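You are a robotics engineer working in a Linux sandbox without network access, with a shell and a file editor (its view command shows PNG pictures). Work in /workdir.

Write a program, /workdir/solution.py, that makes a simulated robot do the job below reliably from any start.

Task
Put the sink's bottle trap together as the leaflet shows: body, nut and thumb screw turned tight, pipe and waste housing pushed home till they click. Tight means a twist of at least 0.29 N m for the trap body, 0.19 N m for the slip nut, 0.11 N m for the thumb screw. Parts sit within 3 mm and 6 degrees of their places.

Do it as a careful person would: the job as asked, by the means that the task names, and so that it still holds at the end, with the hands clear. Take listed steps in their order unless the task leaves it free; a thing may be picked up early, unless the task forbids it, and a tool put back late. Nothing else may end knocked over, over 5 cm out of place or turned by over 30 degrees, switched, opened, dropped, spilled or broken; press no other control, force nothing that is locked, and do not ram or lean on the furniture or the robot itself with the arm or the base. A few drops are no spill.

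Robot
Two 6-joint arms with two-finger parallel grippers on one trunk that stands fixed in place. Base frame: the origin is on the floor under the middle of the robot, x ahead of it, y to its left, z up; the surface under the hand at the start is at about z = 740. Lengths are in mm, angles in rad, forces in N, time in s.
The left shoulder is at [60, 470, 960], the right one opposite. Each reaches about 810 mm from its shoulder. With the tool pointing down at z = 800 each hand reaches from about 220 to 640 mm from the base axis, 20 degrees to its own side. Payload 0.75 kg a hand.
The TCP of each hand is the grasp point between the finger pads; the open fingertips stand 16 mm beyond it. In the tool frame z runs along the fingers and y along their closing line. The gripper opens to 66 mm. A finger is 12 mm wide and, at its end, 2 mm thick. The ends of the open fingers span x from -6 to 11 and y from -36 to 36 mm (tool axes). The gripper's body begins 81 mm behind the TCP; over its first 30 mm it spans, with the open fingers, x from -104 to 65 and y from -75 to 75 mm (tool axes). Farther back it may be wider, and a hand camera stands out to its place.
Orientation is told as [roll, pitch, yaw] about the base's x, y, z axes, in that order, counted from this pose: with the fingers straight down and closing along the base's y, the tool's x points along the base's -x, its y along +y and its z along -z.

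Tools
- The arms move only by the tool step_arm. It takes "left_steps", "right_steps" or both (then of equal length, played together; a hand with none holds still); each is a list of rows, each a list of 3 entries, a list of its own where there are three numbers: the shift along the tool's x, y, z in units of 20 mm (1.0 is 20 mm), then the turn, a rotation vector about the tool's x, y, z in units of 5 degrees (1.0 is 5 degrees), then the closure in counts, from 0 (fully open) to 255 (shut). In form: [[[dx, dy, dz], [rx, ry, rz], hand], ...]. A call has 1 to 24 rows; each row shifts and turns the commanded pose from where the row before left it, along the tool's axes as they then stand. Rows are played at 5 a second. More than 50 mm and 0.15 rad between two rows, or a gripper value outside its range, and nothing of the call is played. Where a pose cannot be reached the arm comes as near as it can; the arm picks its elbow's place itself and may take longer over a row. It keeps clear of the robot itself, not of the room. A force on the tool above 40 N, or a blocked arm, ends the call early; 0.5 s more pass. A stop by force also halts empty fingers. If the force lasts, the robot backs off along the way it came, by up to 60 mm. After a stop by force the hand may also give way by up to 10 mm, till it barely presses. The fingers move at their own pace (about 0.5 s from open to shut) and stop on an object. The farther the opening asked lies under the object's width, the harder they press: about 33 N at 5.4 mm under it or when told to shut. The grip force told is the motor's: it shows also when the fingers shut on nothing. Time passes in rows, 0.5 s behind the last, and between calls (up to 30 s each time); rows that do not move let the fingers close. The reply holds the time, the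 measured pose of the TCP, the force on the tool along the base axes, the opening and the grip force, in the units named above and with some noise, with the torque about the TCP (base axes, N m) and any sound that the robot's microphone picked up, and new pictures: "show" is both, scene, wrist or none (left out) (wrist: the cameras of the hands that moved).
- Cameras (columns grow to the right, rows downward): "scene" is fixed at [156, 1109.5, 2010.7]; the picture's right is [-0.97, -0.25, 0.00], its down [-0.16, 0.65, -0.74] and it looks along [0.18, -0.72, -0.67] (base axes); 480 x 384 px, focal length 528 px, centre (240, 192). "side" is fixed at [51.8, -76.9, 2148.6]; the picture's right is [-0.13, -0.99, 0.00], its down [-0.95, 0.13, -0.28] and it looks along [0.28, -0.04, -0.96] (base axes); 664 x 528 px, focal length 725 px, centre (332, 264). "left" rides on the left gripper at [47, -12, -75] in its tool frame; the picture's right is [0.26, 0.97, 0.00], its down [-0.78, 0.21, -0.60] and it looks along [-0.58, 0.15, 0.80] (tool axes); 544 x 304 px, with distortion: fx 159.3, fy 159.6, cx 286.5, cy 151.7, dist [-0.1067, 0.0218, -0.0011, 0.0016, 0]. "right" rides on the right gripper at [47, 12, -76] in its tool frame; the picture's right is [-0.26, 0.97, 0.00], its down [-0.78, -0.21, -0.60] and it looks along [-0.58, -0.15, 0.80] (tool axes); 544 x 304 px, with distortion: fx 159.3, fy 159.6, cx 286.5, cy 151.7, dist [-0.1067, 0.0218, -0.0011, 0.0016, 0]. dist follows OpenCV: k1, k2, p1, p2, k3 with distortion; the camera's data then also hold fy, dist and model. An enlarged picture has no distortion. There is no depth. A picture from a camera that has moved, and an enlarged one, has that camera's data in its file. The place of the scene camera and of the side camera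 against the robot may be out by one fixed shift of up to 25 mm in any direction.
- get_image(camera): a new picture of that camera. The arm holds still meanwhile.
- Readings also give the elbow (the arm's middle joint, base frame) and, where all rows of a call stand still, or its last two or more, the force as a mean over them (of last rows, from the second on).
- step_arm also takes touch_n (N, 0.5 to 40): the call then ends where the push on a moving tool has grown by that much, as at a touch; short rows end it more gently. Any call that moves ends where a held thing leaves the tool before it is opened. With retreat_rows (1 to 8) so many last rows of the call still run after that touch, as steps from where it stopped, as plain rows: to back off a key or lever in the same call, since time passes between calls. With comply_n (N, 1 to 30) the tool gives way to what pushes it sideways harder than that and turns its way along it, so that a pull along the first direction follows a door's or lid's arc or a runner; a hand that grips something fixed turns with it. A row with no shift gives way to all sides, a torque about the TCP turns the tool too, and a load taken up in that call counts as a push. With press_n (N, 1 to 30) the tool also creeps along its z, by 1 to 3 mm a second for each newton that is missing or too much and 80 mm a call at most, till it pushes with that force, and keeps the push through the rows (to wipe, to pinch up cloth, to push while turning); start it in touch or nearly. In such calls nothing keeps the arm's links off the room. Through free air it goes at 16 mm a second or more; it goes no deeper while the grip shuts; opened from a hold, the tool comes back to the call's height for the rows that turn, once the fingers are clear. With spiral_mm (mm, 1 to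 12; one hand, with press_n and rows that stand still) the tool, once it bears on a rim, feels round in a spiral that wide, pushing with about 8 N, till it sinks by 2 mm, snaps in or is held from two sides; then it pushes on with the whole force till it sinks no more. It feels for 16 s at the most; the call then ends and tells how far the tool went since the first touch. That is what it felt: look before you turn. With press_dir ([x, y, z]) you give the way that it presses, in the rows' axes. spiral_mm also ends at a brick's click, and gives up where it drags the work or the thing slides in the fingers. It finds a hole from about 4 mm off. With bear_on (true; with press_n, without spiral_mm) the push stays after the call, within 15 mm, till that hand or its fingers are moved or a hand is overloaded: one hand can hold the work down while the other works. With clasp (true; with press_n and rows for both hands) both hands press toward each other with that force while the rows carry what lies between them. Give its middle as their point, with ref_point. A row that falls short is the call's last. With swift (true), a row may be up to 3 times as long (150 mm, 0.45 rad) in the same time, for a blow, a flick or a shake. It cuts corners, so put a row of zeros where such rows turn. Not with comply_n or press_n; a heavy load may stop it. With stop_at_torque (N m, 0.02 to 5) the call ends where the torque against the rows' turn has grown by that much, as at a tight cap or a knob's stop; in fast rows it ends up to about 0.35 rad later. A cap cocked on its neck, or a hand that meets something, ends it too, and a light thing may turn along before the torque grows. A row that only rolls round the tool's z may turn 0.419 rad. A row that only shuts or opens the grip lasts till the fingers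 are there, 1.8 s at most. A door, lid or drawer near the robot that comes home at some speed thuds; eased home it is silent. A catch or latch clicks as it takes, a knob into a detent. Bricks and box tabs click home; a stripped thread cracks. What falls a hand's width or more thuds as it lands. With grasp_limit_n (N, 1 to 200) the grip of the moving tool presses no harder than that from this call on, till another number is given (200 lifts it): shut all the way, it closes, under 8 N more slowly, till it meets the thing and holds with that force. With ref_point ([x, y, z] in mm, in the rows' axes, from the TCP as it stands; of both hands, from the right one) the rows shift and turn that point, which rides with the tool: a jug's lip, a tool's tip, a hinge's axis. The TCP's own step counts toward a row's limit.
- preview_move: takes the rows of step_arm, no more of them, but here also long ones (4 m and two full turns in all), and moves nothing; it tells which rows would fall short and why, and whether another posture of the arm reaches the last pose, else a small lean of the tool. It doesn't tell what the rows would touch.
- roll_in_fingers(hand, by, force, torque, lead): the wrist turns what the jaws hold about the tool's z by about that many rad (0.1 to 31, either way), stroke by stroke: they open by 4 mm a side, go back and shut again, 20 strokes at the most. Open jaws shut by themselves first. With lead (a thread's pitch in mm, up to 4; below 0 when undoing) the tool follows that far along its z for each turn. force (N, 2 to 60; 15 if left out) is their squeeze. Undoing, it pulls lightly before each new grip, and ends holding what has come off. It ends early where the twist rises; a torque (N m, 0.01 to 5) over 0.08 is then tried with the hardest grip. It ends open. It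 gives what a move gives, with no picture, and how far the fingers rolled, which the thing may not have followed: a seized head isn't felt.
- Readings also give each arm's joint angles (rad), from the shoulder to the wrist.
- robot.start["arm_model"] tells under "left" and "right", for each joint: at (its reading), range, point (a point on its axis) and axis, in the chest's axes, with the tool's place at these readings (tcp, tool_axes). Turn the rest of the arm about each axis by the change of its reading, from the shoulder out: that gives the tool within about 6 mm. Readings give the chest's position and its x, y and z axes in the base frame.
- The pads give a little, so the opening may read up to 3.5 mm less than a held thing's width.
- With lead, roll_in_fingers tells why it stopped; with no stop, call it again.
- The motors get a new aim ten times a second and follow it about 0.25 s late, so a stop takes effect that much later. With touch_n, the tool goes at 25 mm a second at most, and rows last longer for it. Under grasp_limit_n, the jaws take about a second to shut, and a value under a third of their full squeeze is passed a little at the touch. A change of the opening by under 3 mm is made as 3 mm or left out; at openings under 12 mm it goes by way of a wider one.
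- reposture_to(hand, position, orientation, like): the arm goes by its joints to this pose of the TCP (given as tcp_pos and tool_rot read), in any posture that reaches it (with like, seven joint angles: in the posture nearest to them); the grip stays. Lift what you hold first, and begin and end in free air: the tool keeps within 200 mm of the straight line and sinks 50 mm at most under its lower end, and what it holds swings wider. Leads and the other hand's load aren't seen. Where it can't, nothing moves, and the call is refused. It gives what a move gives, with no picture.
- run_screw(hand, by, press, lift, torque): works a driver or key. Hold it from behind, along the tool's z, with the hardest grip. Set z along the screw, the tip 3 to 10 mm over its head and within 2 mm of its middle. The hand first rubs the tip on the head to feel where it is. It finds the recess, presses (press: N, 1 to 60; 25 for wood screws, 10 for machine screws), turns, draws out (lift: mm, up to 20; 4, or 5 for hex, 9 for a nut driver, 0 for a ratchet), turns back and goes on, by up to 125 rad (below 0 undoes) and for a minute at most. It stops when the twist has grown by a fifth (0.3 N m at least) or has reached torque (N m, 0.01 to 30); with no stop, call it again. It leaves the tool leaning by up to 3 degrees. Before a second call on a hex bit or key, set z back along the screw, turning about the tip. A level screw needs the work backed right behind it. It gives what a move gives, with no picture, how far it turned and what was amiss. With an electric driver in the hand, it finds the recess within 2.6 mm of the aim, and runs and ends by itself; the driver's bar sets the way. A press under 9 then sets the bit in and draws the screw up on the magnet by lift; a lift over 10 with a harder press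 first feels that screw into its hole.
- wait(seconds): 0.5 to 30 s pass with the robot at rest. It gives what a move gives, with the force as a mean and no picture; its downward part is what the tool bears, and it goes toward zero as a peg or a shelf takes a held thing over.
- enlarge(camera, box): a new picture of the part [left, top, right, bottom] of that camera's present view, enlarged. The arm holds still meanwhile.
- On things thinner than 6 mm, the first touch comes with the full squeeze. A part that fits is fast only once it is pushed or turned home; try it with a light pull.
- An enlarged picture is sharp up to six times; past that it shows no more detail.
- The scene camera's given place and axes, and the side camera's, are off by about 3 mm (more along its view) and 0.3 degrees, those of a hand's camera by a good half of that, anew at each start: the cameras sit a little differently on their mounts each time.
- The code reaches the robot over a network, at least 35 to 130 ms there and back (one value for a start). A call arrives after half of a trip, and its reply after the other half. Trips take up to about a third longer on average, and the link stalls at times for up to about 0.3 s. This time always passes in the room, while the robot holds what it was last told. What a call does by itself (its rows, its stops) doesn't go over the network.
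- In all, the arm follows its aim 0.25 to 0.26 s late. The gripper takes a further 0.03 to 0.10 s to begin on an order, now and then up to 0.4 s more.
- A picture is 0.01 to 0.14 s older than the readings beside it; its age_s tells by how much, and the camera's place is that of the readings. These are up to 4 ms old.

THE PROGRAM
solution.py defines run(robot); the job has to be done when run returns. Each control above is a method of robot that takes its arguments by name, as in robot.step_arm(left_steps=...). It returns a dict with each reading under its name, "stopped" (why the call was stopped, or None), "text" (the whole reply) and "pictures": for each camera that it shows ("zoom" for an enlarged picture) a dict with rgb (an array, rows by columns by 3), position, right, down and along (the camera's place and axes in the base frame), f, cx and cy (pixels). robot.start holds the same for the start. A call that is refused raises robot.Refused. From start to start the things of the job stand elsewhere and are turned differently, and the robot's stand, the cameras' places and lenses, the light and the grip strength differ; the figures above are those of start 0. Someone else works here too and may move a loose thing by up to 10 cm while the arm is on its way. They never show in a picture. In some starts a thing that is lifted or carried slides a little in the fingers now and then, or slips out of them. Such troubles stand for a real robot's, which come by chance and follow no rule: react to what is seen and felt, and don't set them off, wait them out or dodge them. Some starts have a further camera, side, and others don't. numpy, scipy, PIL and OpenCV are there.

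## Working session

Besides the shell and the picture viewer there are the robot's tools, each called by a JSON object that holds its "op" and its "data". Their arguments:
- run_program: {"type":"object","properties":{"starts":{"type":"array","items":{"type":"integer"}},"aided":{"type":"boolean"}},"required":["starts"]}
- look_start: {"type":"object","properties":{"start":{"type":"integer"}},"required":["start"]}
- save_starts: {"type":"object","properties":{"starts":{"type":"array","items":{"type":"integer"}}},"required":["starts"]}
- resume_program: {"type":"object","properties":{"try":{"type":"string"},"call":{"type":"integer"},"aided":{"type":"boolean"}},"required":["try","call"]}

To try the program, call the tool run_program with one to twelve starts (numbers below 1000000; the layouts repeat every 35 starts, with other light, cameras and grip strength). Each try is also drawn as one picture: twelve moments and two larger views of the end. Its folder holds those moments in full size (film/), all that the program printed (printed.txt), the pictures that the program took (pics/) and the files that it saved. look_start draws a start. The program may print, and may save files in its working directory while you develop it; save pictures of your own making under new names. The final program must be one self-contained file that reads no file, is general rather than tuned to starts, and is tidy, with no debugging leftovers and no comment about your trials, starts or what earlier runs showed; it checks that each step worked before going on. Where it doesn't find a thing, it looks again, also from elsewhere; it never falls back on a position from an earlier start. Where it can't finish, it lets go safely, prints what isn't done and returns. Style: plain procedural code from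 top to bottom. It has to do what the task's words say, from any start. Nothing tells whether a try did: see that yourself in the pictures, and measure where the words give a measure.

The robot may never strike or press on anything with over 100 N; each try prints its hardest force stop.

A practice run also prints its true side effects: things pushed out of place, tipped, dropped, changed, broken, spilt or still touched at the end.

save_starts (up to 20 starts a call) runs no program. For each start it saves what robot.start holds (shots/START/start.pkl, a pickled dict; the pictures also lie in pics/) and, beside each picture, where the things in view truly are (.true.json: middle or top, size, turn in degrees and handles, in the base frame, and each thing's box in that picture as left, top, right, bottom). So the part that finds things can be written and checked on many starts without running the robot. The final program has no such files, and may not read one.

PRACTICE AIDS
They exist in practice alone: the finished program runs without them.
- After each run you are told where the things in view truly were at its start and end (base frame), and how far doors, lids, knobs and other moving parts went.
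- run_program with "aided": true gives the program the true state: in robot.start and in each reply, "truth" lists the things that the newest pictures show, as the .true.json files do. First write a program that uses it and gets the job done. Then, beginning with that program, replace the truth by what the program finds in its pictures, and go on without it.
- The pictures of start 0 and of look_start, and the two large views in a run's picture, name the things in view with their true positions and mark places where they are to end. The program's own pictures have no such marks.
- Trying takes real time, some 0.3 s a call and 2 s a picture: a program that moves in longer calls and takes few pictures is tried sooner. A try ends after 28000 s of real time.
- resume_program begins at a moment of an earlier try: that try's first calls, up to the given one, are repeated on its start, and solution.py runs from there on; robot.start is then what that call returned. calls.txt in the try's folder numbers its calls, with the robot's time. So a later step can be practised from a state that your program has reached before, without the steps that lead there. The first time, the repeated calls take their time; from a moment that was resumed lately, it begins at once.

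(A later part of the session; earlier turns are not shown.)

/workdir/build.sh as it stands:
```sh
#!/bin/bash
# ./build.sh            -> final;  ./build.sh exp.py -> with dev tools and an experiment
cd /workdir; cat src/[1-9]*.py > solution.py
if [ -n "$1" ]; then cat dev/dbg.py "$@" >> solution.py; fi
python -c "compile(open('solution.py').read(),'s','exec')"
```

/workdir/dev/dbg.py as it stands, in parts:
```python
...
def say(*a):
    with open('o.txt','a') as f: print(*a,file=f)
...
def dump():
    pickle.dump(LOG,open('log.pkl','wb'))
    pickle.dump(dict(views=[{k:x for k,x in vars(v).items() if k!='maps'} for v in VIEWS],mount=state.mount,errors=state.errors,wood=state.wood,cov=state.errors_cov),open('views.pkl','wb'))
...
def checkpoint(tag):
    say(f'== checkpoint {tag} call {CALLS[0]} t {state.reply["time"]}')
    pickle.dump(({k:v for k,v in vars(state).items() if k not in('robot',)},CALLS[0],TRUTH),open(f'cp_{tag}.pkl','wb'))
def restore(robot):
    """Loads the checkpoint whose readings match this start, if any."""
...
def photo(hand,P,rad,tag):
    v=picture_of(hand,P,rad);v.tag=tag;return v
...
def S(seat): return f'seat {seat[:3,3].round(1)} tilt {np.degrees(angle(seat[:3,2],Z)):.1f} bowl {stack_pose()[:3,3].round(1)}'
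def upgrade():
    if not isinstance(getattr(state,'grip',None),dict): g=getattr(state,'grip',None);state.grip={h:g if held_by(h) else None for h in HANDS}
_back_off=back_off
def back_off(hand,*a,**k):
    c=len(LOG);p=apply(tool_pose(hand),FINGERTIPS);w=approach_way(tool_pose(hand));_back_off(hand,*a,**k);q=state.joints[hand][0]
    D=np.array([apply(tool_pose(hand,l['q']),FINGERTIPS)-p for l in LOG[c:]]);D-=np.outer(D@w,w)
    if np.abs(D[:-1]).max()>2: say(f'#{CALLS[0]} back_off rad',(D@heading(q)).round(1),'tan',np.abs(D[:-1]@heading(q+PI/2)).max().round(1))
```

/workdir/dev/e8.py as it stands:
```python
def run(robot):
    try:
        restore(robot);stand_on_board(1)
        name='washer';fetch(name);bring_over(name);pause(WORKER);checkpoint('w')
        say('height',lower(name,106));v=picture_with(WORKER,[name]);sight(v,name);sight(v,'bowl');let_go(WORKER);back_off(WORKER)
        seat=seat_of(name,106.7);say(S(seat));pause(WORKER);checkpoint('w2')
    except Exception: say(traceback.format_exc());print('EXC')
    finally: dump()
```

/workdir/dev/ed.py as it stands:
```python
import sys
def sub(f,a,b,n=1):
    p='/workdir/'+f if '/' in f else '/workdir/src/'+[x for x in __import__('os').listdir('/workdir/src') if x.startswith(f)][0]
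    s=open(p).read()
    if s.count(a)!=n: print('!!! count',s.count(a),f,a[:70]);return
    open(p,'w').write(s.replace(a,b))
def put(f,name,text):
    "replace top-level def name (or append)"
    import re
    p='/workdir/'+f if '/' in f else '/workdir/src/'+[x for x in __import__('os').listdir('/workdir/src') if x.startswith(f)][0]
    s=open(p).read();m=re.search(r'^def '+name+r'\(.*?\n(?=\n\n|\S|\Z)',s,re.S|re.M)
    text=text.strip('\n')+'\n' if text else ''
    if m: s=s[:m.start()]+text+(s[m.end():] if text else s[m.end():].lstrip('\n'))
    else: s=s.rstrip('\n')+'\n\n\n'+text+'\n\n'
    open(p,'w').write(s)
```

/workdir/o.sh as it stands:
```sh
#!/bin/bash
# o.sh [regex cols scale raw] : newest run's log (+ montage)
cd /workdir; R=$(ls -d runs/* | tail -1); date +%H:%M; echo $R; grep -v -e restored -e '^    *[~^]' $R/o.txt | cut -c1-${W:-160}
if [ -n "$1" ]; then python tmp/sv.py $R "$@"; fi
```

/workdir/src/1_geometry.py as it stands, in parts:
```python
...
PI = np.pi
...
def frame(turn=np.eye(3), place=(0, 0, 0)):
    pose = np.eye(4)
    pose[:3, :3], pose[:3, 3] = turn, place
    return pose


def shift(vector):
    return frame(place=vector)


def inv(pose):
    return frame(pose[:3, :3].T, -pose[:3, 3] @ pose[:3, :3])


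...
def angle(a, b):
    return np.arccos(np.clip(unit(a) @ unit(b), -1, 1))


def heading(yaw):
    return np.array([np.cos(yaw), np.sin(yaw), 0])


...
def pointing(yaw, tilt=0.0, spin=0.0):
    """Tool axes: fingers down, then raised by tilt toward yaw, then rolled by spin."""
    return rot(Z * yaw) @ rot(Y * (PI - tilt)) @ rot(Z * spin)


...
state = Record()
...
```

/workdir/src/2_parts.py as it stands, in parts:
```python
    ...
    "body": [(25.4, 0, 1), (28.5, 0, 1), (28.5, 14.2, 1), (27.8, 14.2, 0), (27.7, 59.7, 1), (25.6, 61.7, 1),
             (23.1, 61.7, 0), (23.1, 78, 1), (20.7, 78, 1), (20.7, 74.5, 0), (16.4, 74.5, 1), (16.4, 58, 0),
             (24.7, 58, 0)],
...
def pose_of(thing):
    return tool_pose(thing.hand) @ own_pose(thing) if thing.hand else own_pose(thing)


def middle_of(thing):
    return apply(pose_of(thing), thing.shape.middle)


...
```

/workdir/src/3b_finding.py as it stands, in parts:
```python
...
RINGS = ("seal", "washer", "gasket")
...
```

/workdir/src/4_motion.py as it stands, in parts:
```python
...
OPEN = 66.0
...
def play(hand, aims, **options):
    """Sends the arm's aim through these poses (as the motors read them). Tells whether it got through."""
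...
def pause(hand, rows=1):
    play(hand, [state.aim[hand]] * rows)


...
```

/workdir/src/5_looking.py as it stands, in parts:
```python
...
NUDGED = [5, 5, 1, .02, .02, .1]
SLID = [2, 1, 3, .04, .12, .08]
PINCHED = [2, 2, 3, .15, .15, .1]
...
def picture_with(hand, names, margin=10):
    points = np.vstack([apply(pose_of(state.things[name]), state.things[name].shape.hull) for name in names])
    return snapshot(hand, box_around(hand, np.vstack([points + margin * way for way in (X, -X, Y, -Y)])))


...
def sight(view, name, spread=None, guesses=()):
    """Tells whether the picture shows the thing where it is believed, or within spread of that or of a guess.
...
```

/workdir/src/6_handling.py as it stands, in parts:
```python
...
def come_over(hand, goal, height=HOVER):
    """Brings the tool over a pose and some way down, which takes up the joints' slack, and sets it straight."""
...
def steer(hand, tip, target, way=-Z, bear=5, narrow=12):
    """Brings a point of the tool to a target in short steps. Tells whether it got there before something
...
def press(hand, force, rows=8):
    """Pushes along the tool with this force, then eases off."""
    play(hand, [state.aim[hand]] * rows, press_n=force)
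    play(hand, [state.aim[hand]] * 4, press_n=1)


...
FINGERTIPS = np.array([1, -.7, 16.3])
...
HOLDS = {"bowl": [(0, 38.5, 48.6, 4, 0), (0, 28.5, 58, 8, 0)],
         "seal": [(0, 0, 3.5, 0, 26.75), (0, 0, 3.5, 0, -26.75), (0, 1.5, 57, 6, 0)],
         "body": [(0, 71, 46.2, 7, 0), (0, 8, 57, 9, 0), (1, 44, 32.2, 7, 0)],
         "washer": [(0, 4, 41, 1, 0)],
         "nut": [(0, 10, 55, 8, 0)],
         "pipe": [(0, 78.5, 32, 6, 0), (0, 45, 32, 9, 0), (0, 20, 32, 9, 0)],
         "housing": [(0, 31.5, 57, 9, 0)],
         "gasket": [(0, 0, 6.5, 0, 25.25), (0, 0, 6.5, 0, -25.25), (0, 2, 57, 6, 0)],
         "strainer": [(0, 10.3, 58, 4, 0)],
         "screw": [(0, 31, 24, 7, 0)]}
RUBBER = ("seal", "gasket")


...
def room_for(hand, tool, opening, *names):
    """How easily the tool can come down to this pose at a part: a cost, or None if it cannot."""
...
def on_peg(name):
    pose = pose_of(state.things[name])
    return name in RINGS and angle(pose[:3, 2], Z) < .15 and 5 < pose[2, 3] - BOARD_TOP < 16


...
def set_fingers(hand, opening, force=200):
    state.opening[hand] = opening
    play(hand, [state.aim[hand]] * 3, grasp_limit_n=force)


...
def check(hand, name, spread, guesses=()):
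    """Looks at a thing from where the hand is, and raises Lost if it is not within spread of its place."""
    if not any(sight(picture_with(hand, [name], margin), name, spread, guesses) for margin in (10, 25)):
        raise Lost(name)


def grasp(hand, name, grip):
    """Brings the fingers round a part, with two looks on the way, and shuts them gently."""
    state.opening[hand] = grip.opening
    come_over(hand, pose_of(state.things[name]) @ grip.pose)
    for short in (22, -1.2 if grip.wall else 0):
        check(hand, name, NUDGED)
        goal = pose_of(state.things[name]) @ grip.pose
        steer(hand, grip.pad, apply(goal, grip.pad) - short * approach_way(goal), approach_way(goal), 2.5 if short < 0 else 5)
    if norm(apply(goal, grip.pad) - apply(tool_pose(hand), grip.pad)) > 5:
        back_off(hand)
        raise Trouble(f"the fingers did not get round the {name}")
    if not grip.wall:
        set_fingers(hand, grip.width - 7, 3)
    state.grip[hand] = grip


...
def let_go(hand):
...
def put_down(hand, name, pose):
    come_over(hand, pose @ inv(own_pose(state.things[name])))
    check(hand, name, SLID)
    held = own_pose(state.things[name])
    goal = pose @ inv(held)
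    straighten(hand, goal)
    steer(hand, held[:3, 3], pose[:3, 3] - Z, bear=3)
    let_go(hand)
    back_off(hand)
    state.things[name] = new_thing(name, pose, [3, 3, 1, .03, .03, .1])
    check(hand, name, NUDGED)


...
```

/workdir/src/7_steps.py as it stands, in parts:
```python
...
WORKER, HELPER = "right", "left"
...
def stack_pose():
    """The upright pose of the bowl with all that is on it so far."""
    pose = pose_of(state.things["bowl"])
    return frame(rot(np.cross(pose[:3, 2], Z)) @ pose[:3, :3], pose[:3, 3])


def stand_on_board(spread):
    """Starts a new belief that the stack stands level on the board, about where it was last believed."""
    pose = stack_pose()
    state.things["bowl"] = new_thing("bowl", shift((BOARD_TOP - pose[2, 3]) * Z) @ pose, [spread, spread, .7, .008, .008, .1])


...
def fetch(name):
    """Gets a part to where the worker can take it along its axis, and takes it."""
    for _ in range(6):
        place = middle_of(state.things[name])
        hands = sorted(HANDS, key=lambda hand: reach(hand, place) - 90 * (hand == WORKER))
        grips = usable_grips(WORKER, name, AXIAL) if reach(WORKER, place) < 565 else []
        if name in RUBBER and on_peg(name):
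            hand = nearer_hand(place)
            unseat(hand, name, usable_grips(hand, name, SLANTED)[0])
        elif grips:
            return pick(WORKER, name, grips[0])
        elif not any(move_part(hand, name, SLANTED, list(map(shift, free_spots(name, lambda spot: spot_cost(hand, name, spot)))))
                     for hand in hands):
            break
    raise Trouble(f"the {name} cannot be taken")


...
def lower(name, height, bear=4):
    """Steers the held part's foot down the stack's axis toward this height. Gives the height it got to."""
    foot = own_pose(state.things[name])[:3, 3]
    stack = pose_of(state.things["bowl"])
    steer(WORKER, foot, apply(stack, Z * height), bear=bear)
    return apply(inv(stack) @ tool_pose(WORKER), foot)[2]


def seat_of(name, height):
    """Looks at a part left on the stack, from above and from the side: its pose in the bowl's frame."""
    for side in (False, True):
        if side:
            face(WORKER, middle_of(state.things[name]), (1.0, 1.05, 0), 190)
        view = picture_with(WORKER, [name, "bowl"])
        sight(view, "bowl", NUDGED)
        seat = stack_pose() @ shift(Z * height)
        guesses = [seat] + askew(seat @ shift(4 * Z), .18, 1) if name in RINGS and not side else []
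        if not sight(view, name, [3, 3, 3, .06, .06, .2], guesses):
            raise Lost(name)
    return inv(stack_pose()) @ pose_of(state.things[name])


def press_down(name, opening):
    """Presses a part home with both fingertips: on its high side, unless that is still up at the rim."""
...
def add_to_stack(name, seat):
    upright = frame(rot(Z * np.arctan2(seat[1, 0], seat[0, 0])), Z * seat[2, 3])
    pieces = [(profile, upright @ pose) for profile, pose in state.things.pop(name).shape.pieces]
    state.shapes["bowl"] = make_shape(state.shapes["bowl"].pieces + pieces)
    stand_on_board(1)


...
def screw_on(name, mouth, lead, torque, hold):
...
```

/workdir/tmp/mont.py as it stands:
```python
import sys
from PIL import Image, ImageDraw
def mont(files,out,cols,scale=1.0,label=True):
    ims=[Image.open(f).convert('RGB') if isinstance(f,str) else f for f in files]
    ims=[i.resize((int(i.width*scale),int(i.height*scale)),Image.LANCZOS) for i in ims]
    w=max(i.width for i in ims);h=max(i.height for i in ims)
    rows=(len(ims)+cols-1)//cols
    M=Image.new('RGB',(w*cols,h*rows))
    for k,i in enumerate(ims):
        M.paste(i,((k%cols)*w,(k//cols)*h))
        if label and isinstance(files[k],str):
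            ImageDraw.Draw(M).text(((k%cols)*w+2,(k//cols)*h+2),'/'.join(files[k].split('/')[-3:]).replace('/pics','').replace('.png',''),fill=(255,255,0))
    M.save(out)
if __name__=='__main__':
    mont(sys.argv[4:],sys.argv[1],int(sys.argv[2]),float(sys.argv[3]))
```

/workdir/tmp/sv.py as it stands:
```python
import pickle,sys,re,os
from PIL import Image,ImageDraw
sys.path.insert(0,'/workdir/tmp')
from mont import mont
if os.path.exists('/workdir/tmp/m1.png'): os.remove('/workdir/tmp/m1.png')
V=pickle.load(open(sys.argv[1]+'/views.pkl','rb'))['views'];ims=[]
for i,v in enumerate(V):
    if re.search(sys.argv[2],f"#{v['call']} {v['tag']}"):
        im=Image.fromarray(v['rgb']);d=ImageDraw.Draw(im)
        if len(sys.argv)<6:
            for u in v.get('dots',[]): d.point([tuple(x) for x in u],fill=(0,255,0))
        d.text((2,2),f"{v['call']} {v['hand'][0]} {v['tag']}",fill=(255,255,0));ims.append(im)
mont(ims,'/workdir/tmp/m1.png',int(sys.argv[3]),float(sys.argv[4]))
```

```bash
cd /workdir; W=150 ./o.sh bowl 2 0.9 | tail -60
```

```text
11:32
runs/057_start0
#476 PICK washer left w 41 wall 0 tilt 15 slant -0.00 cost 0.25
#480 l sight ok new s0.22 h1.00 x0 s0.86 h0.95 x5 washer at [384.8  66.  762.2] tilt 0.1
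#487 l steer 7 steps ok rad 0.1 tan -0.4 z -0.6 F [-1.3, 1.6, 2.9] reach 518
#488 l sight ok s0.86 h1.00 x1 s0.86 h1.00 x0 washer at [384.7  66.1 762.4] tilt 0.4
#494 l steer 6 steps ok rad -0.1 tan -0.5 z -0.6 F [-1.4, 0.6, 2.5] reach 518
#502 back_off rad [-0.4 -0.4  2.3  2.7  0.1 -2.7] tan 0.4
#503 l sight ok s0.81 h0.87 x1 s0.81 h0.87 x1 washer at [382.2  68.2 824.1] tilt 1.0 in hand [-0.2 -0.9 17.7] axis [ 15.9  -0.7 -55.1]
   width 39.8 30.5
#508 l sight ok s0.82 h0.87 x0 s0.82 h0.87 x0 washer at [382.8 -88.  795. ] tilt 0.4 in hand [-0.3 -0.9 17.7] axis [ 16.1  -0.6 -55. ]
#520 l steer 12 steps HIT rad 1.6 tan -0.2 z 1.7 F [5.8, -8.5, 8.6] reach 646
#527 back_off rad [-1.1 -2.8 -1.8  2.4 -1.6] tan 0.4
#528 l sight ok s0.85 h1.00 x1 s0.85 h1.00 x0 washer at [384.4 -90.4 752.3] tilt 0.5
#528 PICK washer right w 41 wall 0 tilt 0 slant 0.01 cost 0.22
#534 r sight ok s0.83 h1.00 x4 s0.83 h1.00 x0 washer at [384.  -90.6 751.6] tilt 0.6
#541 r steer 7 steps ok rad -0.4 tan 0.6 z 0.2 F [-0.8, -1.2, 2.8] reach 499
#542 r sight ok s0.83 h1.00 x0 s0.83 h1.00 x0 washer at [384.  -90.7 751.7] tilt 0.6
#549 r steer 7 steps ok rad -0.8 tan 0.2 z -0.8 F [-1.7, -2.3, 2.3] reach 499
#560 r sight FAIL s0.34 h0.60 x10 s0.34 h0.60 x10 washer at [383.5 -89.9 815.6] tilt 0.5 in hand [-0.6 -1.2 16.9] axis [  0.9   0.4 -57.3]
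#561 r sight FAIL s0.30 h0.60 x1 s0.30 h0.60 x1 washer at [383.6 -89.9 815.7] tilt 0.5 in hand [-0.6 -1.2 16.9] axis [  0.9   0.4 -57.3]
Traceback (most recent call last):
  File "solution.py", line 1774, in run
    name='washer';fetch(name);bring_over(name);pause(WORKER);checkpoint('w')
  File "solution.py", line 1492, in fetch
    return pick(WORKER, name, grips[0])
  File "solution.py", line 1750, in pick
    _pick(hand,name,grip);say('   width',state.width[hand],state.reply[hand+'_grip_force'])
  File "solution.py", line 1382, in pick
    check(hand, name, spread)
  File "solution.py", line 1350, in check
    raise Lost(name)
<run_path>.Lost: the washer is not where it was
Traceback (most recent call last):
  File "/workdir/tmp/sv.py", line 13, in <module>
    mont(ims,'/workdir/tmp/m1.png',int(sys.argv[3]),float(sys.argv[4]))
    ~~~~^^^^^^^^^^^^^^^^^^^^^^^^^^^^^^^^^^^^^^^^^^^^^^^^^^^^^^^^^^^^^^^
  File "/workdir/tmp/mont.py", line 6, in mont
    w=max(i.width for i in ims);h=max(i.height for i in ims)
ValueError: max() iterable argument is empty
```

View /workdir/tmp/m1.png

```text
The path /workdir/tmp/m1.png does not exist. Please provide a valid path.
```

```bash
cd /workdir; python tmp/sv.py runs/057_start0 '#(542|560)' 2 1; grep -E '^(51[5-9]|52[0-2]|54[7-9]|55.) ' runs/057_start0/moves.txt | cut -c1-130
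```

```text
515  l 1 r642.4 t-573.9 z776.3 F 1 0 2.2 Mz 0.09 w 39.8 30.6 q6 -2.62 lag -2 3 -25 1 14 -5 
516  l 1 r640.9 t-574.1 z771.5 F 5 -1 1.2 Mz 0.09 w 39.8 30.3 q6 -2.62 lag -2 3 -17 1 10 -4 
517  l 1 r640.5 t-574.0 z769.9 F -18 -1 3.2 Mz 0.05 w 39.8 30.1 q6 -2.62 lag -2 2 -19 1 14 -4 
518  l 1 r641.0 t-573.9 z769.9 F -5 -0 4.4 Mz 0.01 w 39.8 30.7 q6 -2.62 lag -3 -1 -18 1 14 -5 
519  l 1 r642.2 t-573.9 z769.8 F 2 -0 4.1 Mz 0.05 w 39.8 30.8 q6 -2.61 lag -3 -3 -18 0 10 -4 
520  l 1 r642.4 t-573.9 z769.7 F 10 1 8.6 Mz -0.02 w 39.8 30.4 q6 -2.61 lag -2 -5 -18 -3 9 -3 
521  l 3 r642.3 t-573.9 z769.7 F 9 0 4.2 Mz 0.03 w 39.8 30.9 q6 -2.61 lag -2 -6 -18 -3 9 -3 press_n=1 
522  l 3 r641.8 t-573.3 z769.2 F -2 0 3.0 Mz -0.04 w 58.8 0.1 q6 -2.61 lag -3 21 -45 1 13 -4 grasp_limit_n=200 
547  r 1 r499.4 t476.7 z774.4 F 1 0 2.0 Mz -0.02 w 59.0 0.1 q6 -0.50 lag -3 -3 -7 -11 4 5 
548  r 1 r499.2 t476.6 z772.0 F -0 0 2.1 Mz -0.1 w 59.0 0.1 q6 -0.50 lag -2 -2 -7 -12 4 6 
549  r 1 r498.6 t476.4 z770.2 F -3 -0 2.3 Mz -0.04 w 59.0 0.0 q6 -0.50 lag -2 0 -6 -12 4 6 
550  r 3 r497.9 t476.5 z768.8 F -4 0 3.1 Mz -0.03 w 32.5 0.9 q6 -0.50 lag -2 3 -7 -12 6 5 grasp_limit_n=3 
551  r 3 r497.9 t475.9 z768.7 F -0 0 1.4 Mz -0.06 w 27.5 1.2 q6 -0.50 lag -2 3 -7 -15 6 5 grasp_limit_n=200 
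552  r 1 r496.5 t476.3 z769.2 F -2 1 -1.1 Mz -0.04 w 27.5 1.3 q6 -0.50 lag -2 16 -6 -11 13 5 
553  r 1 r497.8 t476.4 z769.4 F 3 1 -2.0 Mz -0.05 w 27.5 0.9 q6 -0.50 lag -2 21 -6 -11 6 5 
554  r 1 r497.8 t476.3 z769.9 F 6 0 -3.8 Mz -0.02 w 27.5 1.3 q6 -0.50 lag -2 25 -6 -11 7 5 
555  r 1 r497.8 t476.4 z773.6 F 5 0 -5.1 Mz -0.02 w 27.5 1.1 q6 -0.50 lag -2 27 -4 -11 3 5 
556  r 1 r497.2 t476.4 z778.0 F 5 1 -3.8 Mz -0.02 w 27.5 0.8 q6 -0.50 lag -1 27 -1 -12 3 6 
557  r 1 r496.1 t476.3 z781.2 F 0 2 -4.6 Mz -0.09 w 27.5 1.3 q6 -0.51 lag 0 27 4 -11 3 6 
558  r 1 r497.9 t476.2 z783.8 F -2 1 -4.2 Mz -0.07 w 27.5 1.5 q6 -0.51 lag 1 24 6 -12 2 6 
559  r 5 r499.0 t475.9 z832.4 F -0 0 -5.4 Mz -0.04 w 27.5 0.9 q6 -0.51 lag 0 27 7 -12 1 3 
```

View /workdir/tmp/m1.png

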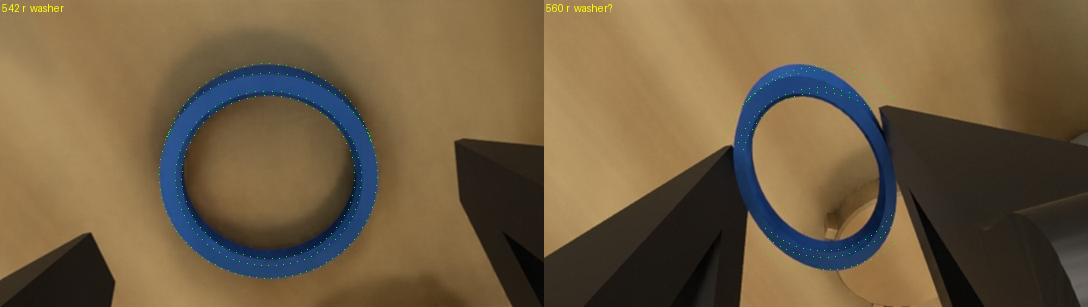

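```bash
cd /workdir; cd dev; python - <<'E'
from ed import *
sub('6_','"seal": [(0, 0, 3.5, 0, 26.75), (0, 0, 3.5, 0, -26.75),','"seal": [(0, 0, 3.5, 1.2, 26.75), (0, 0, 3.5, 1.2, -26.75),')
sub('6_','"gasket": [(0, 0, 6.5, 0, 25.25), (0, 0, 6.5, 0, -25.25),','"gasket": [(0, 0, 6.5, 1.2, 25.25), (0, 0, 6.5, 1.2, -25.25),')
sub('6_','"washer": [(0, 4, 41, 1, 0)]','"washer": [(0, 4.5, 4.1, 1.3, 18.45), (0, 4.5, 4.1, 1.3, -18.45), (0, 4, 41, 1, 0)]')
sub('6_','RUBBER = ("seal", "gasket")\n','')
sub('6_','if name in RUBBER and on_peg','if name in RINGS and on_peg')
sub('6_','for short in (22, -1.2 if grip.wall else 0):','for short in (22, 0):')
sub('6_','2.5 if short < 0 else 5','2.5 if grip.wall and not short else 5')
sub('6_','''    back_off(hand)
    check(hand, name, spread)
''','''    back_off(hand)
    check_held(hand, name, spread)
''')
sub('6_','''    check(hand, name, SLID)
    held =''','''    check_held(hand, name, SLID)
    held =''')
sub('6_','''def grasp(''','''def check_held(hand, name, spread):
    """The same for a thing in the fingers, except for a ring that they have squashed out of shape."""
    if name not in RINGS or state.width[hand] > state.grip[hand].width - 7:
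        check(hand, name, spread)


def grasp(''')
sub('7_','if name in RUBBER and on_peg(name):','if name in ("seal", "gasket") and on_peg(name):')
sub('dev/dbg.py','def upgrade():\n','def upgrade():\n    state.holds=dict(HOLDS)\n')
E
cd /workdir; ./build.sh dev/e8.py
```

```text
(no output)
```

{"op": "resume_program", "data": {"try": "056_start0", "call": 476}}

```text
start 0: the program ran to its end; ended at 779 s after 111 calls; force stops 0; side effects: none; picture: runs/058_start0/film.png
truly, at the start (base frame, mm): trap bowl middle [441.0, -137.0, 773.0], turned -108.0 degrees; bowl seal middle [396.0, -16.0, 763.0], turned -90.0 degrees; pipe washer middle [396.0, 74.0, 765.0], turned -90.0 degrees; waste gasket middle [397.0, -276.0, 764.0], turned -90.0 degrees; waste strainer middle [350.0, -445.0, 758.0], turned -138.0 degrees; trap body middle [540.0, -26.0, 777.0], turned 26.0 degrees; slip nut middle [563.0, 165.0, 761.0], turned 123.0 degrees; inlet pipe middle [547.0, -156.0, 770.0], turned 149.0 degrees; waste housing middle [552.0, -381.0, 771.0], turned 104.0 degrees; thumb screw middle [532.0, -473.0, 764.0], turned -20.0 degrees; trap board middle [456.0, -146.0, 754.0], turned -90.0 degrees
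truly, at the end (base frame, mm): trap bowl middle [322.0, -4.0, 773.0], turned -160.0 degrees; bowl seal middle [322.0, -4.0, 783.0], turned -74.0 degrees; pipe washer middle [320.0, -4.0, 865.0], turned 61.0 degrees; waste gasket middle [392.0, -283.0, 764.0], turned -89.0 degrees; waste strainer middle [348.0, -452.0, 758.0], turned -137.0 degrees; trap body middle [318.0, 7.0, 824.0], turned 108.0 degrees; slip nut middle [552.0, 161.0, 761.0], turned 124.0 degrees; inlet pipe middle [541.0, -161.0, 770.0], turned 150.0 degrees; waste housing middle [549.0, -385.0, 771.0], turned 105.0 degrees; thumb screw middle [532.0, -474.0, 764.0], turned -19.0 degrees; trap board middle [450.0, -152.0, 754.0], turned -89.0 degrees
```

```bash
cd /workdir; W=150 ./o.sh bowl 2 0.9 | tail -n +14
```

```text
#527 PICK washer right w 4.1 wall 18.45 tilt 0 slant 0.00 cost 0.26
#533 r sight ok s0.84 h0.89 x3 s0.84 h0.89 x0 washer at [385.  -90.5 752.1] tilt 0.2
#540 r steer 7 steps ok rad 0.6 tan 0.3 z 0.1 F [0.8, 0.4, 2.8] reach 514
#541 r sight ok s0.84 h0.79 x1 s0.83 h0.79 x0 washer at [385.  -90.6 752.2] tilt 0.5
#548 r steer 7 steps ok rad -0.1 tan 0.4 z 0.4 F [1.5, 1.6, 2.9] reach 514
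#557 back_off rad [-0.1 -1.2 -0.7 -1.5 -3.  -0.3 -0.3  1.4] tan 0.4
#558 r sight ok s0.79 h0.56 x2 s0.79 h0.56 x2 washer at [382.8 -89.6 815.4] tilt 1.4 in hand [  3.9 -19.   20.9] axis [  1.    0.8 -57.3]
   width 3.8 33.4
#562 r sight ok s0.81 h0.56 x0 s0.81 h0.56 x0 washer at [319.7  -5.7 895.5] tilt 0.2 in hand [  4.  -18.9  20.6] axis [  0.8   0.4 -57.3]
#562 r sight ok s0.77 h0.79 x3 s0.77 h0.79 x2 bowl at [319.   -5.4 753. ] tilt 0.1
== checkpoint w call 563 t 754.5
#572 r steer 9 steps HIT rad 1.3 tan 0.6 z 3.6 F [1.6, 5.3, 9.6] reach 532
height 109.5834352341671
#573 r sight ok s0.84 h0.55 x1 washer at [318.5  -3.8 862.7] tilt 0.2 in hand [  4.  -18.9  20.5] axis [  0.5   0.7 -57.3]
#573 r sight ok s0.77 h0.42 x4 bowl at [319.   -5.2 753.1] tilt 0.2
#584 r sight ok s0.71 h0.86 x4 s0.71 h0.86 x0 bowl at [319.1  -5.2 753.1] tilt 0.2
#584 r sight ok s0.80 h1.00 x2 s0.81 h1.00 x1 washer at [318.3  -4.9 862.6] tilt 3.2
#586 r sight ok s0.76 h0.68 x1 s0.76 h0.68 x0 bowl at [319.2  -5.2 753.1] tilt 0.2
#586 r sight ok s0.78 h0.84 x1 s0.78 h0.84 x0 washer at [318.2  -5.  862.9] tilt 4.0
seat [  0.7  -0.8 109.8] tilt 4.0 bowl [319.2  -5.2 753.1]
== checkpoint w2 call 587 t 778.5
```

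View /workdir/tmp/m1.png

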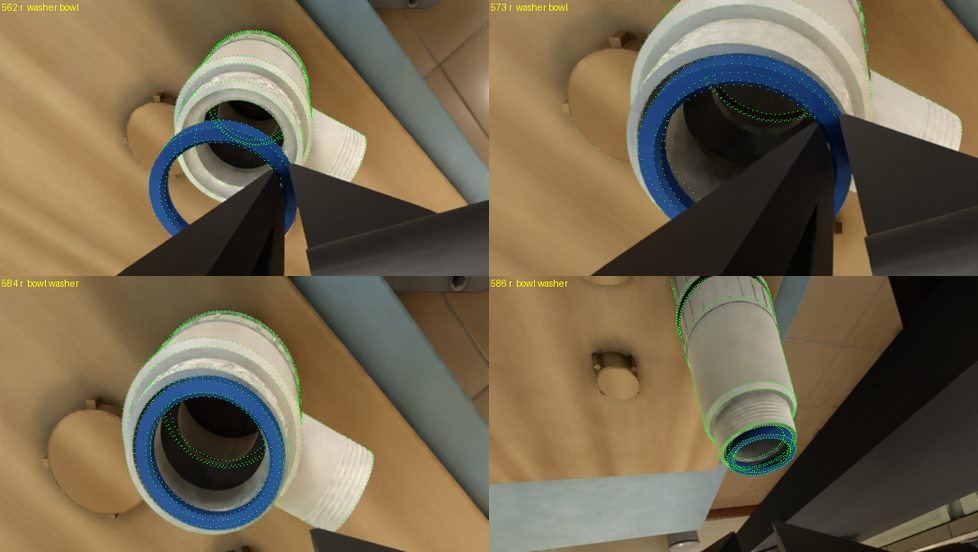

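```bash
cd /workdir; cat > x.sh <<'E'
#!/bin/bash
# x.sh: body of an experiment on stdin
cd /workdir; { echo "def run(robot):"; echo "    try:"; echo "        restore(robot)"; sed 's/^/        /'; echo "    except Exception: say(traceback.format_exc()[-700:]);print('EXC')"; echo "    finally: dump()"; } > dev/x.py; ./build.sh dev/x.py
E
chmod +x x.sh; cat >> dev/dbg.py <<'E'
def cp(tag): pause('right');checkpoint(tag)
E
./x.sh <<'E'
name='washer';press_down(name,35)
seat=seat_of(name,106.7);say(S(seat));cp('w2')
E
```

```text
(no output)
```

{"op": "resume_program", "data": {"try": "058_start0", "call": 587}}

```text
start 0: the program ran to its end; ended at 811 s after 29 calls; force stops 0; side effects: none; picture: runs/059_start0/film.png
truly, at the start (base frame, mm): trap bowl middle [441.0, -137.0, 773.0], turned -108.0 degrees; bowl seal middle [396.0, -16.0, 763.0], turned -90.0 degrees; pipe washer middle [396.0, 74.0, 765.0], turned -90.0 degrees; waste gasket middle [397.0, -276.0, 764.0], turned -90.0 degrees; waste strainer middle [350.0, -445.0, 758.0], turned -138.0 degrees; trap body middle [540.0, -26.0, 777.0], turned 26.0 degrees; slip nut middle [563.0, 165.0, 761.0], turned 123.0 degrees; inlet pipe middle [547.0, -156.0, 770.0], turned 149.0 degrees; waste housing middle [552.0, -381.0, 771.0], turned 104.0 degrees; thumb screw middle [532.0, -473.0, 764.0], turned -20.0 degrees; trap board middle [456.0, -146.0, 754.0], turned -90.0 degrees
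truly, at the end (base frame, mm): trap bowl middle [322.0, -4.0, 773.0], turned -160.0 degrees; bowl seal middle [323.0, -4.0, 783.0], turned -74.0 degrees; pipe washer middle [321.0, -4.0, 865.0], turned 61.0 degrees; waste gasket middle [392.0, -283.0, 764.0], turned -89.0 degrees; waste strainer middle [348.0, -452.0, 758.0], turned -137.0 degrees; trap body middle [319.0, 8.0, 824.0], turned 108.0 degrees; slip nut middle [552.0, 161.0, 761.0], turned 124.0 degrees; inlet pipe middle [541.0, -161.0, 770.0], turned 150.0 degrees; waste housing middle [549.0, -385.0, 771.0], turned 105.0 degrees; thumb screw middle [532.0, -474.0, 764.0], turned -19.0 degrees; trap board middle [450.0, -152.0, 754.0], turned -89.0 degrees
```

```bash
cd /workdir; W=150 ./o.sh bowl 3 0.7; tail -22 runs/059*/moves.txt | head -12 | cut -c1-130
```

```text
11:47
runs/059_start0
#592 r sight ok s0.76 h0.82 x0 s0.76 h0.82 x0 bowl at [319.2  -5.2 753.1] tilt 0.2
#601 r steer 9 steps ok rad 0.3 tan -1.0 z 0.6 F [1.6, 1.0, 3.1] reach 532
#613 r sight ok s0.75 h0.90 x6 s0.75 h0.90 x0 bowl at [319.2  -5.1 753.1] tilt 0.2
#613 r sight ok s0.80 h1.00 x11 s0.80 h1.00 x13 washer at [318.5  -5.1 863. ] tilt 3.9
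#615 r sight ok s0.74 h0.73 x4 s0.74 h0.73 x0 bowl at [319.2  -5.1 753.1] tilt 0.2
#615 r sight ok s0.73 h0.85 x3 s0.73 h0.85 x0 washer at [318.5  -5.1 862.8] tilt 4.1
seat [  0.5  -0.5 109.6] tilt 4.1 bowl [319.2  -5.1 753.1]
== checkpoint w2 call 616 t 811.2
593  r 5 r533.4 t586.6 z920.0 F 6 0 2.8 Mz -0.02 w 34.8 0.0 q6 -0.36 lag -1 13 -15 -14 11 3 
594  r 1 r534.0 t586.7 z913.9 F 3 -0 3.3 Mz -0.03 w 34.8 0.0 q6 -0.36 lag 1 9 -15 -14 7 4 
595  r 1 r533.4 t586.8 z906.9 F 2 1 3.2 Mz -0.07 w 34.8 0.0 q6 -0.36 lag 3 6 -14 -13 8 6 
596  r 1 r533.2 t586.1 z900.3 F 3 0 2.8 Mz -0.13 w 34.8 0.1 q6 -0.36 lag 4 5 -14 -13 9 8 
597  r 1 r533.7 t584.9 z896.0 F 2 1 4.1 Mz -0.08 w 34.8 0.0 q6 -0.37 lag 3 5 -16 -13 9 5 
598  r 1 r532.8 t584.3 z891.8 F 2 -0 2.6 Mz -0.04 w 34.8 0.0 q6 -0.37 lag 2 4 -10 -13 6 5 
599  r 1 r533.2 t584.0 z890.2 F 1 0 2.9 Mz -0.05 w 34.8 0.0 q6 -0.37 lag 1 5 -14 -13 8 4 
600  r 1 r533.2 t583.8 z889.3 F 2 -0 2.3 Mz -0.03 w 34.8 0.1 q6 -0.37 lag -1 3 -14 -14 9 2 
601  r 1 r533.0 t584.1 z886.8 F 2 -1 3.1 Mz 0.04 w 34.8 0.0 q6 -0.37 lag -2 3 -13 -14 8 0 
602  r 5 r538.8 t586.0 z886.4 F 2 0 24.6 Mz 0.06 w 35.2 1.1 q6 -0.37 lag -1 -3 1 -7 -37 1 press_n=25 
603  r 4 r532.7 t584.7 z885.3 F -7 -0 4.9 Mz 0.01 w 34.8 0.8 q6 -0.37 lag -1 -12 -15 -12 19 1 press_n=1 
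604  r 3 r531.6 t584.6 z884.5 F -12 0 3.3 Mz -0.06 w 66.0 0.3 q6 -0.37 lag -2 2 -2 -11 1 0 grasp_limit_n=200 
```

View /workdir/tmp/m1.png

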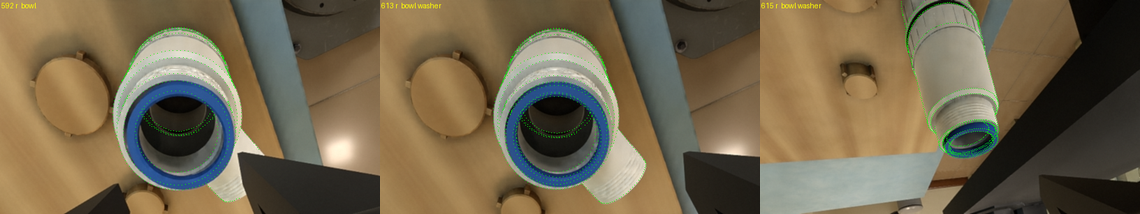

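```bash
cd /workdir; ./x.sh <<'E'
name='washer';say('height',lower(name,106))
play(WORKER,[state.aim[WORKER]]*2,press_n=6,spiral_mm=3)
v=picture_with(WORKER,[name]);sight(v,name,PINCHED);sight(v,'bowl',NUDGED);let_go(WORKER);back_off(WORKER)
seat=seat_of(name,106.7);say(S(seat));cp('w2')
E
```

```text
(no output)
```

{"op": "resume_program", "data": {"try": "058_start0", "call": 563}}

```text
start 0: the program ran to its end; ended at 795 s after 24 calls; force stops 0; side effects: none; picture: runs/060_start0/film.png
truly, at the start (base frame, mm): trap bowl middle [441.0, -137.0, 773.0], turned -108.0 degrees; bowl seal middle [396.0, -16.0, 763.0], turned -90.0 degrees; pipe washer middle [396.0, 74.0, 765.0], turned -90.0 degrees; waste gasket middle [397.0, -276.0, 764.0], turned -90.0 degrees; waste strainer middle [350.0, -445.0, 758.0], turned -138.0 degrees; trap body middle [540.0, -26.0, 777.0], turned 26.0 degrees; slip nut middle [563.0, 165.0, 761.0], turned 123.0 degrees; inlet pipe middle [547.0, -156.0, 770.0], turned 149.0 degrees; waste housing middle [552.0, -381.0, 771.0], turned 104.0 degrees; thumb screw middle [532.0, -473.0, 764.0], turned -20.0 degrees; trap board middle [456.0, -146.0, 754.0], turned -90.0 degrees
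truly, at the end (base frame, mm): trap bowl middle [323.0, -3.0, 773.0], turned -159.0 degrees; bowl seal middle [324.0, -3.0, 783.0], turned -73.0 degrees; pipe washer middle [321.0, -3.0, 866.0], turned 60.0 degrees; waste gasket middle [392.0, -283.0, 764.0], turned -89.0 degrees; waste strainer middle [348.0, -452.0, 758.0], turned -137.0 degrees; trap body middle [319.0, 8.0, 824.0], turned 109.0 degrees; slip nut middle [552.0, 161.0, 761.0], turned 124.0 degrees; inlet pipe middle [541.0, -161.0, 770.0], turned 150.0 degrees; waste housing middle [549.0, -385.0, 771.0], turned 105.0 degrees; thumb screw middle [532.0, -473.0, 764.0], turned -19.0 degrees; trap board middle [450.0, -152.0, 754.0], turned -89.0 degrees
```

```bash
cd /workdir; W=250 ./o.sh bowl 3 0.7; head -14 runs/060*/moves.txt | tail -8 | cut -c1-130
```

```text
11:56
runs/060_start0
#572 r steer 9 steps HIT rad 1.1 tan 0.7 z 3.7 F [2.8, 8.1, 10.8] reach 532
height 109.6658930246423
   !! 573 step_arm None ['the right tool went since the first touch: [-0.2, 2.8, 0.0]']
#574 r sight ok s0.82 h0.55 x6 s0.82 h0.55 x0 washer at [318.3  -1.  862.8] tilt 0.5 in hand [  4.  -19.   20.4] axis [  0.3   1.  -57.3]
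#574 r sight ok new s0.50 h0.43 x26 s0.78 h0.42 x2 bowl at [320.   -4.  753.7] tilt 1.3
#583 back_off rad [-0.4  2.1  1.7  3.   2.2  0.7 -2.1] tan 0.5
#584 r sight ok new s0.73 h0.79 x42 s0.74 h0.79 x1 bowl at [320.7  -4.8 753.7] tilt 0.4
#584 r sight ok s0.80 h0.92 x4 s0.80 h0.92 x4 washer at [318.9  -4.  862.8] tilt 3.7
#586 r sight ok s0.75 h0.66 x8 s0.75 h0.66 x1 bowl at [320.7  -4.3 754.3] tilt 0.2
#586 r sight ok s0.73 h0.80 x0 s0.74 h0.80 x0 washer at [318.9  -4.1 862.7] tilt 4.3
seat [  1.3  -1.4 108.5] tilt 4.3 bowl [320.7  -4.3 754.2]
== checkpoint w2 call 587 t 795.2
570  r 1 r536.6 t603.8 z883.7 F 2 0 3.1 Mz -0.09 w 3.5 33.0 q6 -0.00 lag 0 1 -10 -13 8 6 
571  r 1 r537.2 t603.8 z883.6 F -1 1 5.7 Mz -0.04 w 3.8 33.4 q6 -0.01 lag 1 -1 -13 -13 10 5 
572  r 1 r537.6 t603.9 z883.5 F 8 1 10.8 Mz -0.05 w 3.8 33.5 q6 -0.01 lag 2 -3 -16 -13 12 6 
573  r 2 r540.2 t605.4 z883.5 F -13 -0 8.7 Mz 0.1 w 3.8 33.0 q6 -0.00 lag 5 8 -36 -15 21 11 press_n=6 spiral_mm=3 ['the right tool
575  r 3 r540.4 t606.4 z883.5 F -13 -0 4.5 Mz -0.08 w 3.8 33.0 q6 -0.02 lag 5 14 -36 -10 17 -3 press_n=1 
576  r 3 r540.3 t606.2 z878.9 F -3 -0 2.4 Mz -0.01 w 13.8 0.0 q6 -0.02 lag 5 25 -32 -10 9 -3 grasp_limit_n=200 
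577  r 1 r540.0 t606.1 z881.0 F -8 -1 -3.0 Mz 0.03 w 13.8 0.0 q6 -0.02 lag 6 40 -26 -12 14 -3 
578  r 1 r542.3 t605.9 z883.2 F 7 1 -1.0 Mz 0.04 w 13.8 0.1 q6 -0.02 lag 6 45 -34 -13 11 -3 
```

View /workdir/tmp/m1.png

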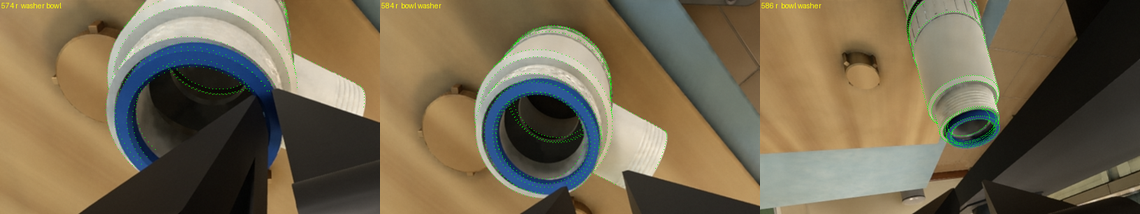

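```bash
cd /workdir; cd dev; python - <<'E'
from ed import *
put('7_','press_down','''
def reach_over(name, point, yaw, opening):
    """Brings the empty fingertips, closing across this yaw, to a point told from the foot of the stack."""
    tools = [frame(pointing(turn), stack_pose()[:3, 3] + point) @ shift(-FINGERTIPS) for turn in (yaw, yaw + PI)]
    state.opening[WORKER] = opening
    come_over(WORKER, min(tools, key=lambda tool: room_for(WORKER, tool, opening, name, "bowl") or np.inf))
    check(WORKER, "bowl", NUDGED)
    steer(WORKER, FINGERTIPS, stack_pose()[:3, 3] + point)


def coax(name, seat):
    """Draws a part that rides on the rim of its recess toward its low side, with the back of a finger."""
    lean = pose_of(state.things[name])[:3, 2]
    yaw = np.arctan2(lean[1], lean[0])
    reach_over(name, 4 * heading(yaw) + seat[2, 3] * Z, yaw + PI / 2, 13)
    set_fingers(WORKER, 24)
    photo(WORKER,middle_of(state.things[name]),30,'bowl')
    set_fingers(WORKER, 13)
    back_off(WORKER)
    state.opening[WORKER] = OPEN
    pause(WORKER)


def press_down(name, seat, opening):
    """Presses a part home with both fingertips: on its high side, unless that is still up at the rim."""
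    lean = pose_of(state.things[name])[:3, 2]
    yaw = np.arctan2(lean[1], lean[0]) + (0 if angle(lean, Z) > .15 else PI / 2)
    reach_over(name, Z * (seat[2, 3] + state.shapes[name].height + 1), yaw, opening)
    press(WORKER, 25, 5)
    set_fingers(WORKER, OPEN)
    back_off(WORKER)
''')
E
cd ..; ./x.sh <<'E'
name='washer';seat=inv(stack_pose()) @ pose_of(state.things[name]);say(pose_of(state.things[name])[:3,2])
coax(name,seat)
seat=seat_of(name,106.7);say(S(seat));cp('w2')
press_down(name,seat,35)
seat=seat_of(name,106.7);say(S(seat));cp('w3')
E
```

```text
(no output)
```

{"op": "resume_program", "data": {"try": "058_start0", "call": 587}}

```text
start 0: the program ran to its end; ended at 842 s after 59 calls; force stops 0; side effects: none; picture: runs/061_start0/film.png
truly, at the start (base frame, mm): trap bowl middle [441.0, -137.0, 773.0], turned -108.0 degrees; bowl seal middle [396.0, -16.0, 763.0], turned -90.0 degrees; pipe washer middle [396.0, 74.0, 765.0], turned -90.0 degrees; waste gasket middle [397.0, -276.0, 764.0], turned -90.0 degrees; waste strainer middle [350.0, -445.0, 758.0], turned -138.0 degrees; trap body middle [540.0, -26.0, 777.0], turned 26.0 degrees; slip nut middle [563.0, 165.0, 761.0], turned 123.0 degrees; inlet pipe middle [547.0, -156.0, 770.0], turned 149.0 degrees; waste housing middle [552.0, -381.0, 771.0], turned 104.0 degrees; thumb screw middle [532.0, -473.0, 764.0], turned -20.0 degrees; trap board middle [456.0, -146.0, 754.0], turned -90.0 degrees
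truly, at the end (base frame, mm): trap bowl middle [322.0, -3.0, 773.0], turned -160.0 degrees; bowl seal middle [323.0, -3.0, 783.0], turned -74.0 degrees; pipe washer middle [322.0, -4.0, 864.0], turned 63.0 degrees; waste gasket middle [392.0, -283.0, 764.0], turned -89.0 degrees; waste strainer middle [348.0, -452.0, 758.0], turned -137.0 degrees; trap body middle [318.0, 8.0, 824.0], turned 108.0 degrees; slip nut middle [552.0, 161.0, 761.0], turned 124.0 degrees; inlet pipe middle [541.0, -161.0, 770.0], turned 150.0 degrees; waste housing middle [549.0, -385.0, 771.0], turned 105.0 degrees; thumb screw middle [532.0, -474.0, 764.0], turned -19.0 degrees; trap board middle [450.0, -152.0, 754.0], turned -89.0 degrees
```

```bash
cd /workdir; W=150 ./o.sh bowl 4 0.6
```

```text
12:01
runs/061_start0
[ 0.07 -0.01  1.  ]
#591 r sight ok s0.75 h0.79 x0 s0.75 h0.79 x0 bowl at [319.2  -5.2 753.1] tilt 0.2
#601 r steer 10 steps ok rad 0.2 tan 0.2 z -0.4 F [1.6, 1.5, 2.9] reach 533
#615 r sight ok s0.74 h0.89 x1 s0.74 h0.89 x0 bowl at [319.2  -5.2 753.1] tilt 0.2
#615 r sight ok new s0.79 h0.86 x45 s0.80 h0.86 x6 washer at [319.9  -5.9 861.7] tilt 1.3
#617 r sight ok s0.75 h0.71 x1 s0.75 h0.71 x0 bowl at [319.2  -5.2 753.1] tilt 0.2
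#617 r sight ok s0.78 h0.76 x1 s0.78 h0.77 x0 washer at [320.   -5.8 861.1] tilt 0.7
seat [ -0.2   1.  108. ] tilt 0.7 bowl [319.2  -5.2 753.1]
== checkpoint w2 call 618 t 811.5
#622 r sight ok s0.76 h0.89 x1 s0.76 h0.89 x0 bowl at [319.3  -5.2 753.2] tilt 0.2
#631 r steer 9 steps ok rad 0.3 tan 0.2 z 0.3 F [0.8, 0.5, 1.9] reach 532
#642 back_off rad [-0.3 -0.5  0.5  0.9  3.1  2.8  2.8  1.1] tan 0.4
#643 r sight ok s0.73 h0.92 x10 s0.73 h0.92 x1 bowl at [319.2  -5.2 753.2] tilt 0.2
#643 r sight ok s0.80 h0.85 x5 s0.80 h0.86 x7 washer at [319.9  -5.5 861. ] tilt 0.6
#645 r sight ok s0.74 h0.70 x7 s0.75 h0.71 x0 bowl at [319.2  -5.2 753.2] tilt 0.2
#645 r sight ok s0.76 h0.77 x1 s0.76 h0.77 x0 washer at [319.9  -5.6 861.2] tilt 0.6
seat [ -0.3   0.7 108. ] tilt 0.6 bowl [319.2  -5.2 753.2]
== checkpoint w3 call 646 t 841.9
```

View /workdir/tmp/m1.png

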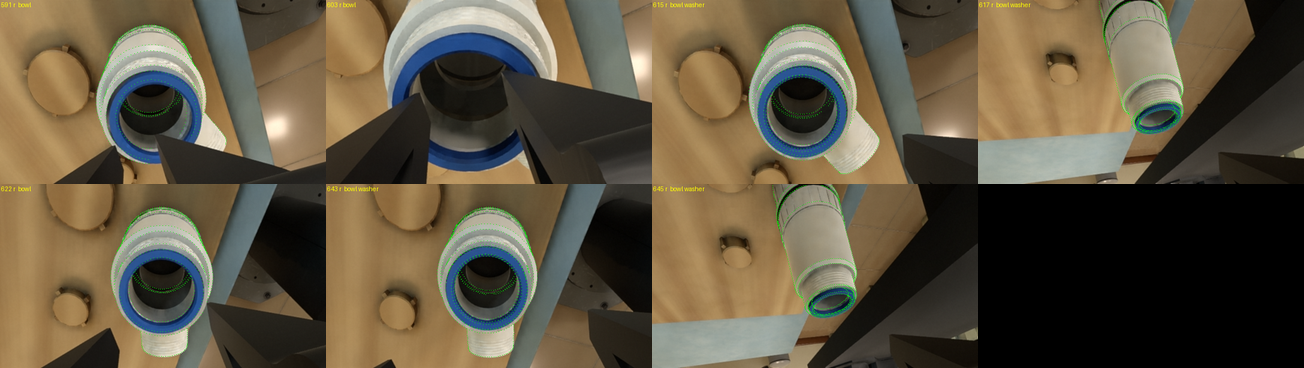

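```bash
cd /workdir; cd dev; python - <<'E'
from ed import *
sub('2_','(20.7, 74.5, 0), (16.4, 74.5, 1)','(20.7, 75.7, 0), (16.4, 75.7, 1)')
sub('7_',"    photo(WORKER,middle_of(state.things[name]),30,'bowl')\n",'')
sub('7_','''    for side in (False, True):
''','''    stand_on_board(2)
    for side in (False, True):
''')
E
cd ..; cat >> dev/dbg.py <<'E'
_stroke=stroke
def stroke(*a):
    c=len(LOG);ok=_stroke(*a);say(f'#{CALLS[0]} stroke',ok,f'drag {state.drag}',' '.join(f"{l['q'][5]:.2f}:{l['M'][2]:.2f}" for l in LOG[c:]),'w',state.width['right']);return ok
E
./x.sh <<'E'
add_to_stack('washer',inv(stack_pose()) @ pose_of(state.things['washer']))
name='nut';fetch(name);cp('nutheld')
screw_on(name,110,3,.19,13.5)
seat=seat_of(name,98);say(S(seat));cp('nut')
E
```

```text
(no output)
```

{"op": "resume_program", "data": {"try": "061_start0", "call": 646}}

```text
start 0: the program ran to its end; ended at 842 s after 0 calls; force stops 0; side effects: none; picture: runs/062_start0/film.png
truly, at the start (base frame, mm): trap bowl middle [441.0, -137.0, 773.0], turned -108.0 degrees; bowl seal middle [396.0, -16.0, 763.0], turned -90.0 degrees; pipe washer middle [396.0, 74.0, 765.0], turned -90.0 degrees; waste gasket middle [397.0, -276.0, 764.0], turned -90.0 degrees; waste strainer middle [350.0, -445.0, 758.0], turned -138.0 degrees; trap body middle [540.0, -26.0, 777.0], turned 26.0 degrees; slip nut middle [563.0, 165.0, 761.0], turned 123.0 degrees; inlet pipe middle [547.0, -156.0, 770.0], turned 149.0 degrees; waste housing middle [552.0, -381.0, 771.0], turned 104.0 degrees; thumb screw middle [532.0, -473.0, 764.0], turned -20.0 degrees; trap board middle [456.0, -146.0, 754.0], turned -90.0 degrees
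truly, at the end (base frame, mm): trap bowl middle [322.0, -3.0, 773.0], turned -160.0 degrees; bowl seal middle [323.0, -3.0, 783.0], turned -74.0 degrees; pipe washer middle [322.0, -4.0, 864.0], turned 63.0 degrees; waste gasket middle [392.0, -283.0, 764.0], turned -89.0 degrees; waste strainer middle [348.0, -452.0, 758.0], turned -137.0 degrees; trap body middle [318.0, 8.0, 824.0], turned 108.0 degrees; slip nut middle [552.0, 161.0, 761.0], turned 124.0 degrees; inlet pipe middle [541.0, -161.0, 770.0], turned 150.0 degrees; waste housing middle [549.0, -385.0, 771.0], turned 105.0 degrees; thumb screw middle [532.0, -474.0, 764.0], turned -19.0 degrees; trap board middle [450.0, -152.0, 754.0], turned -89.0 degrees
EXC
```

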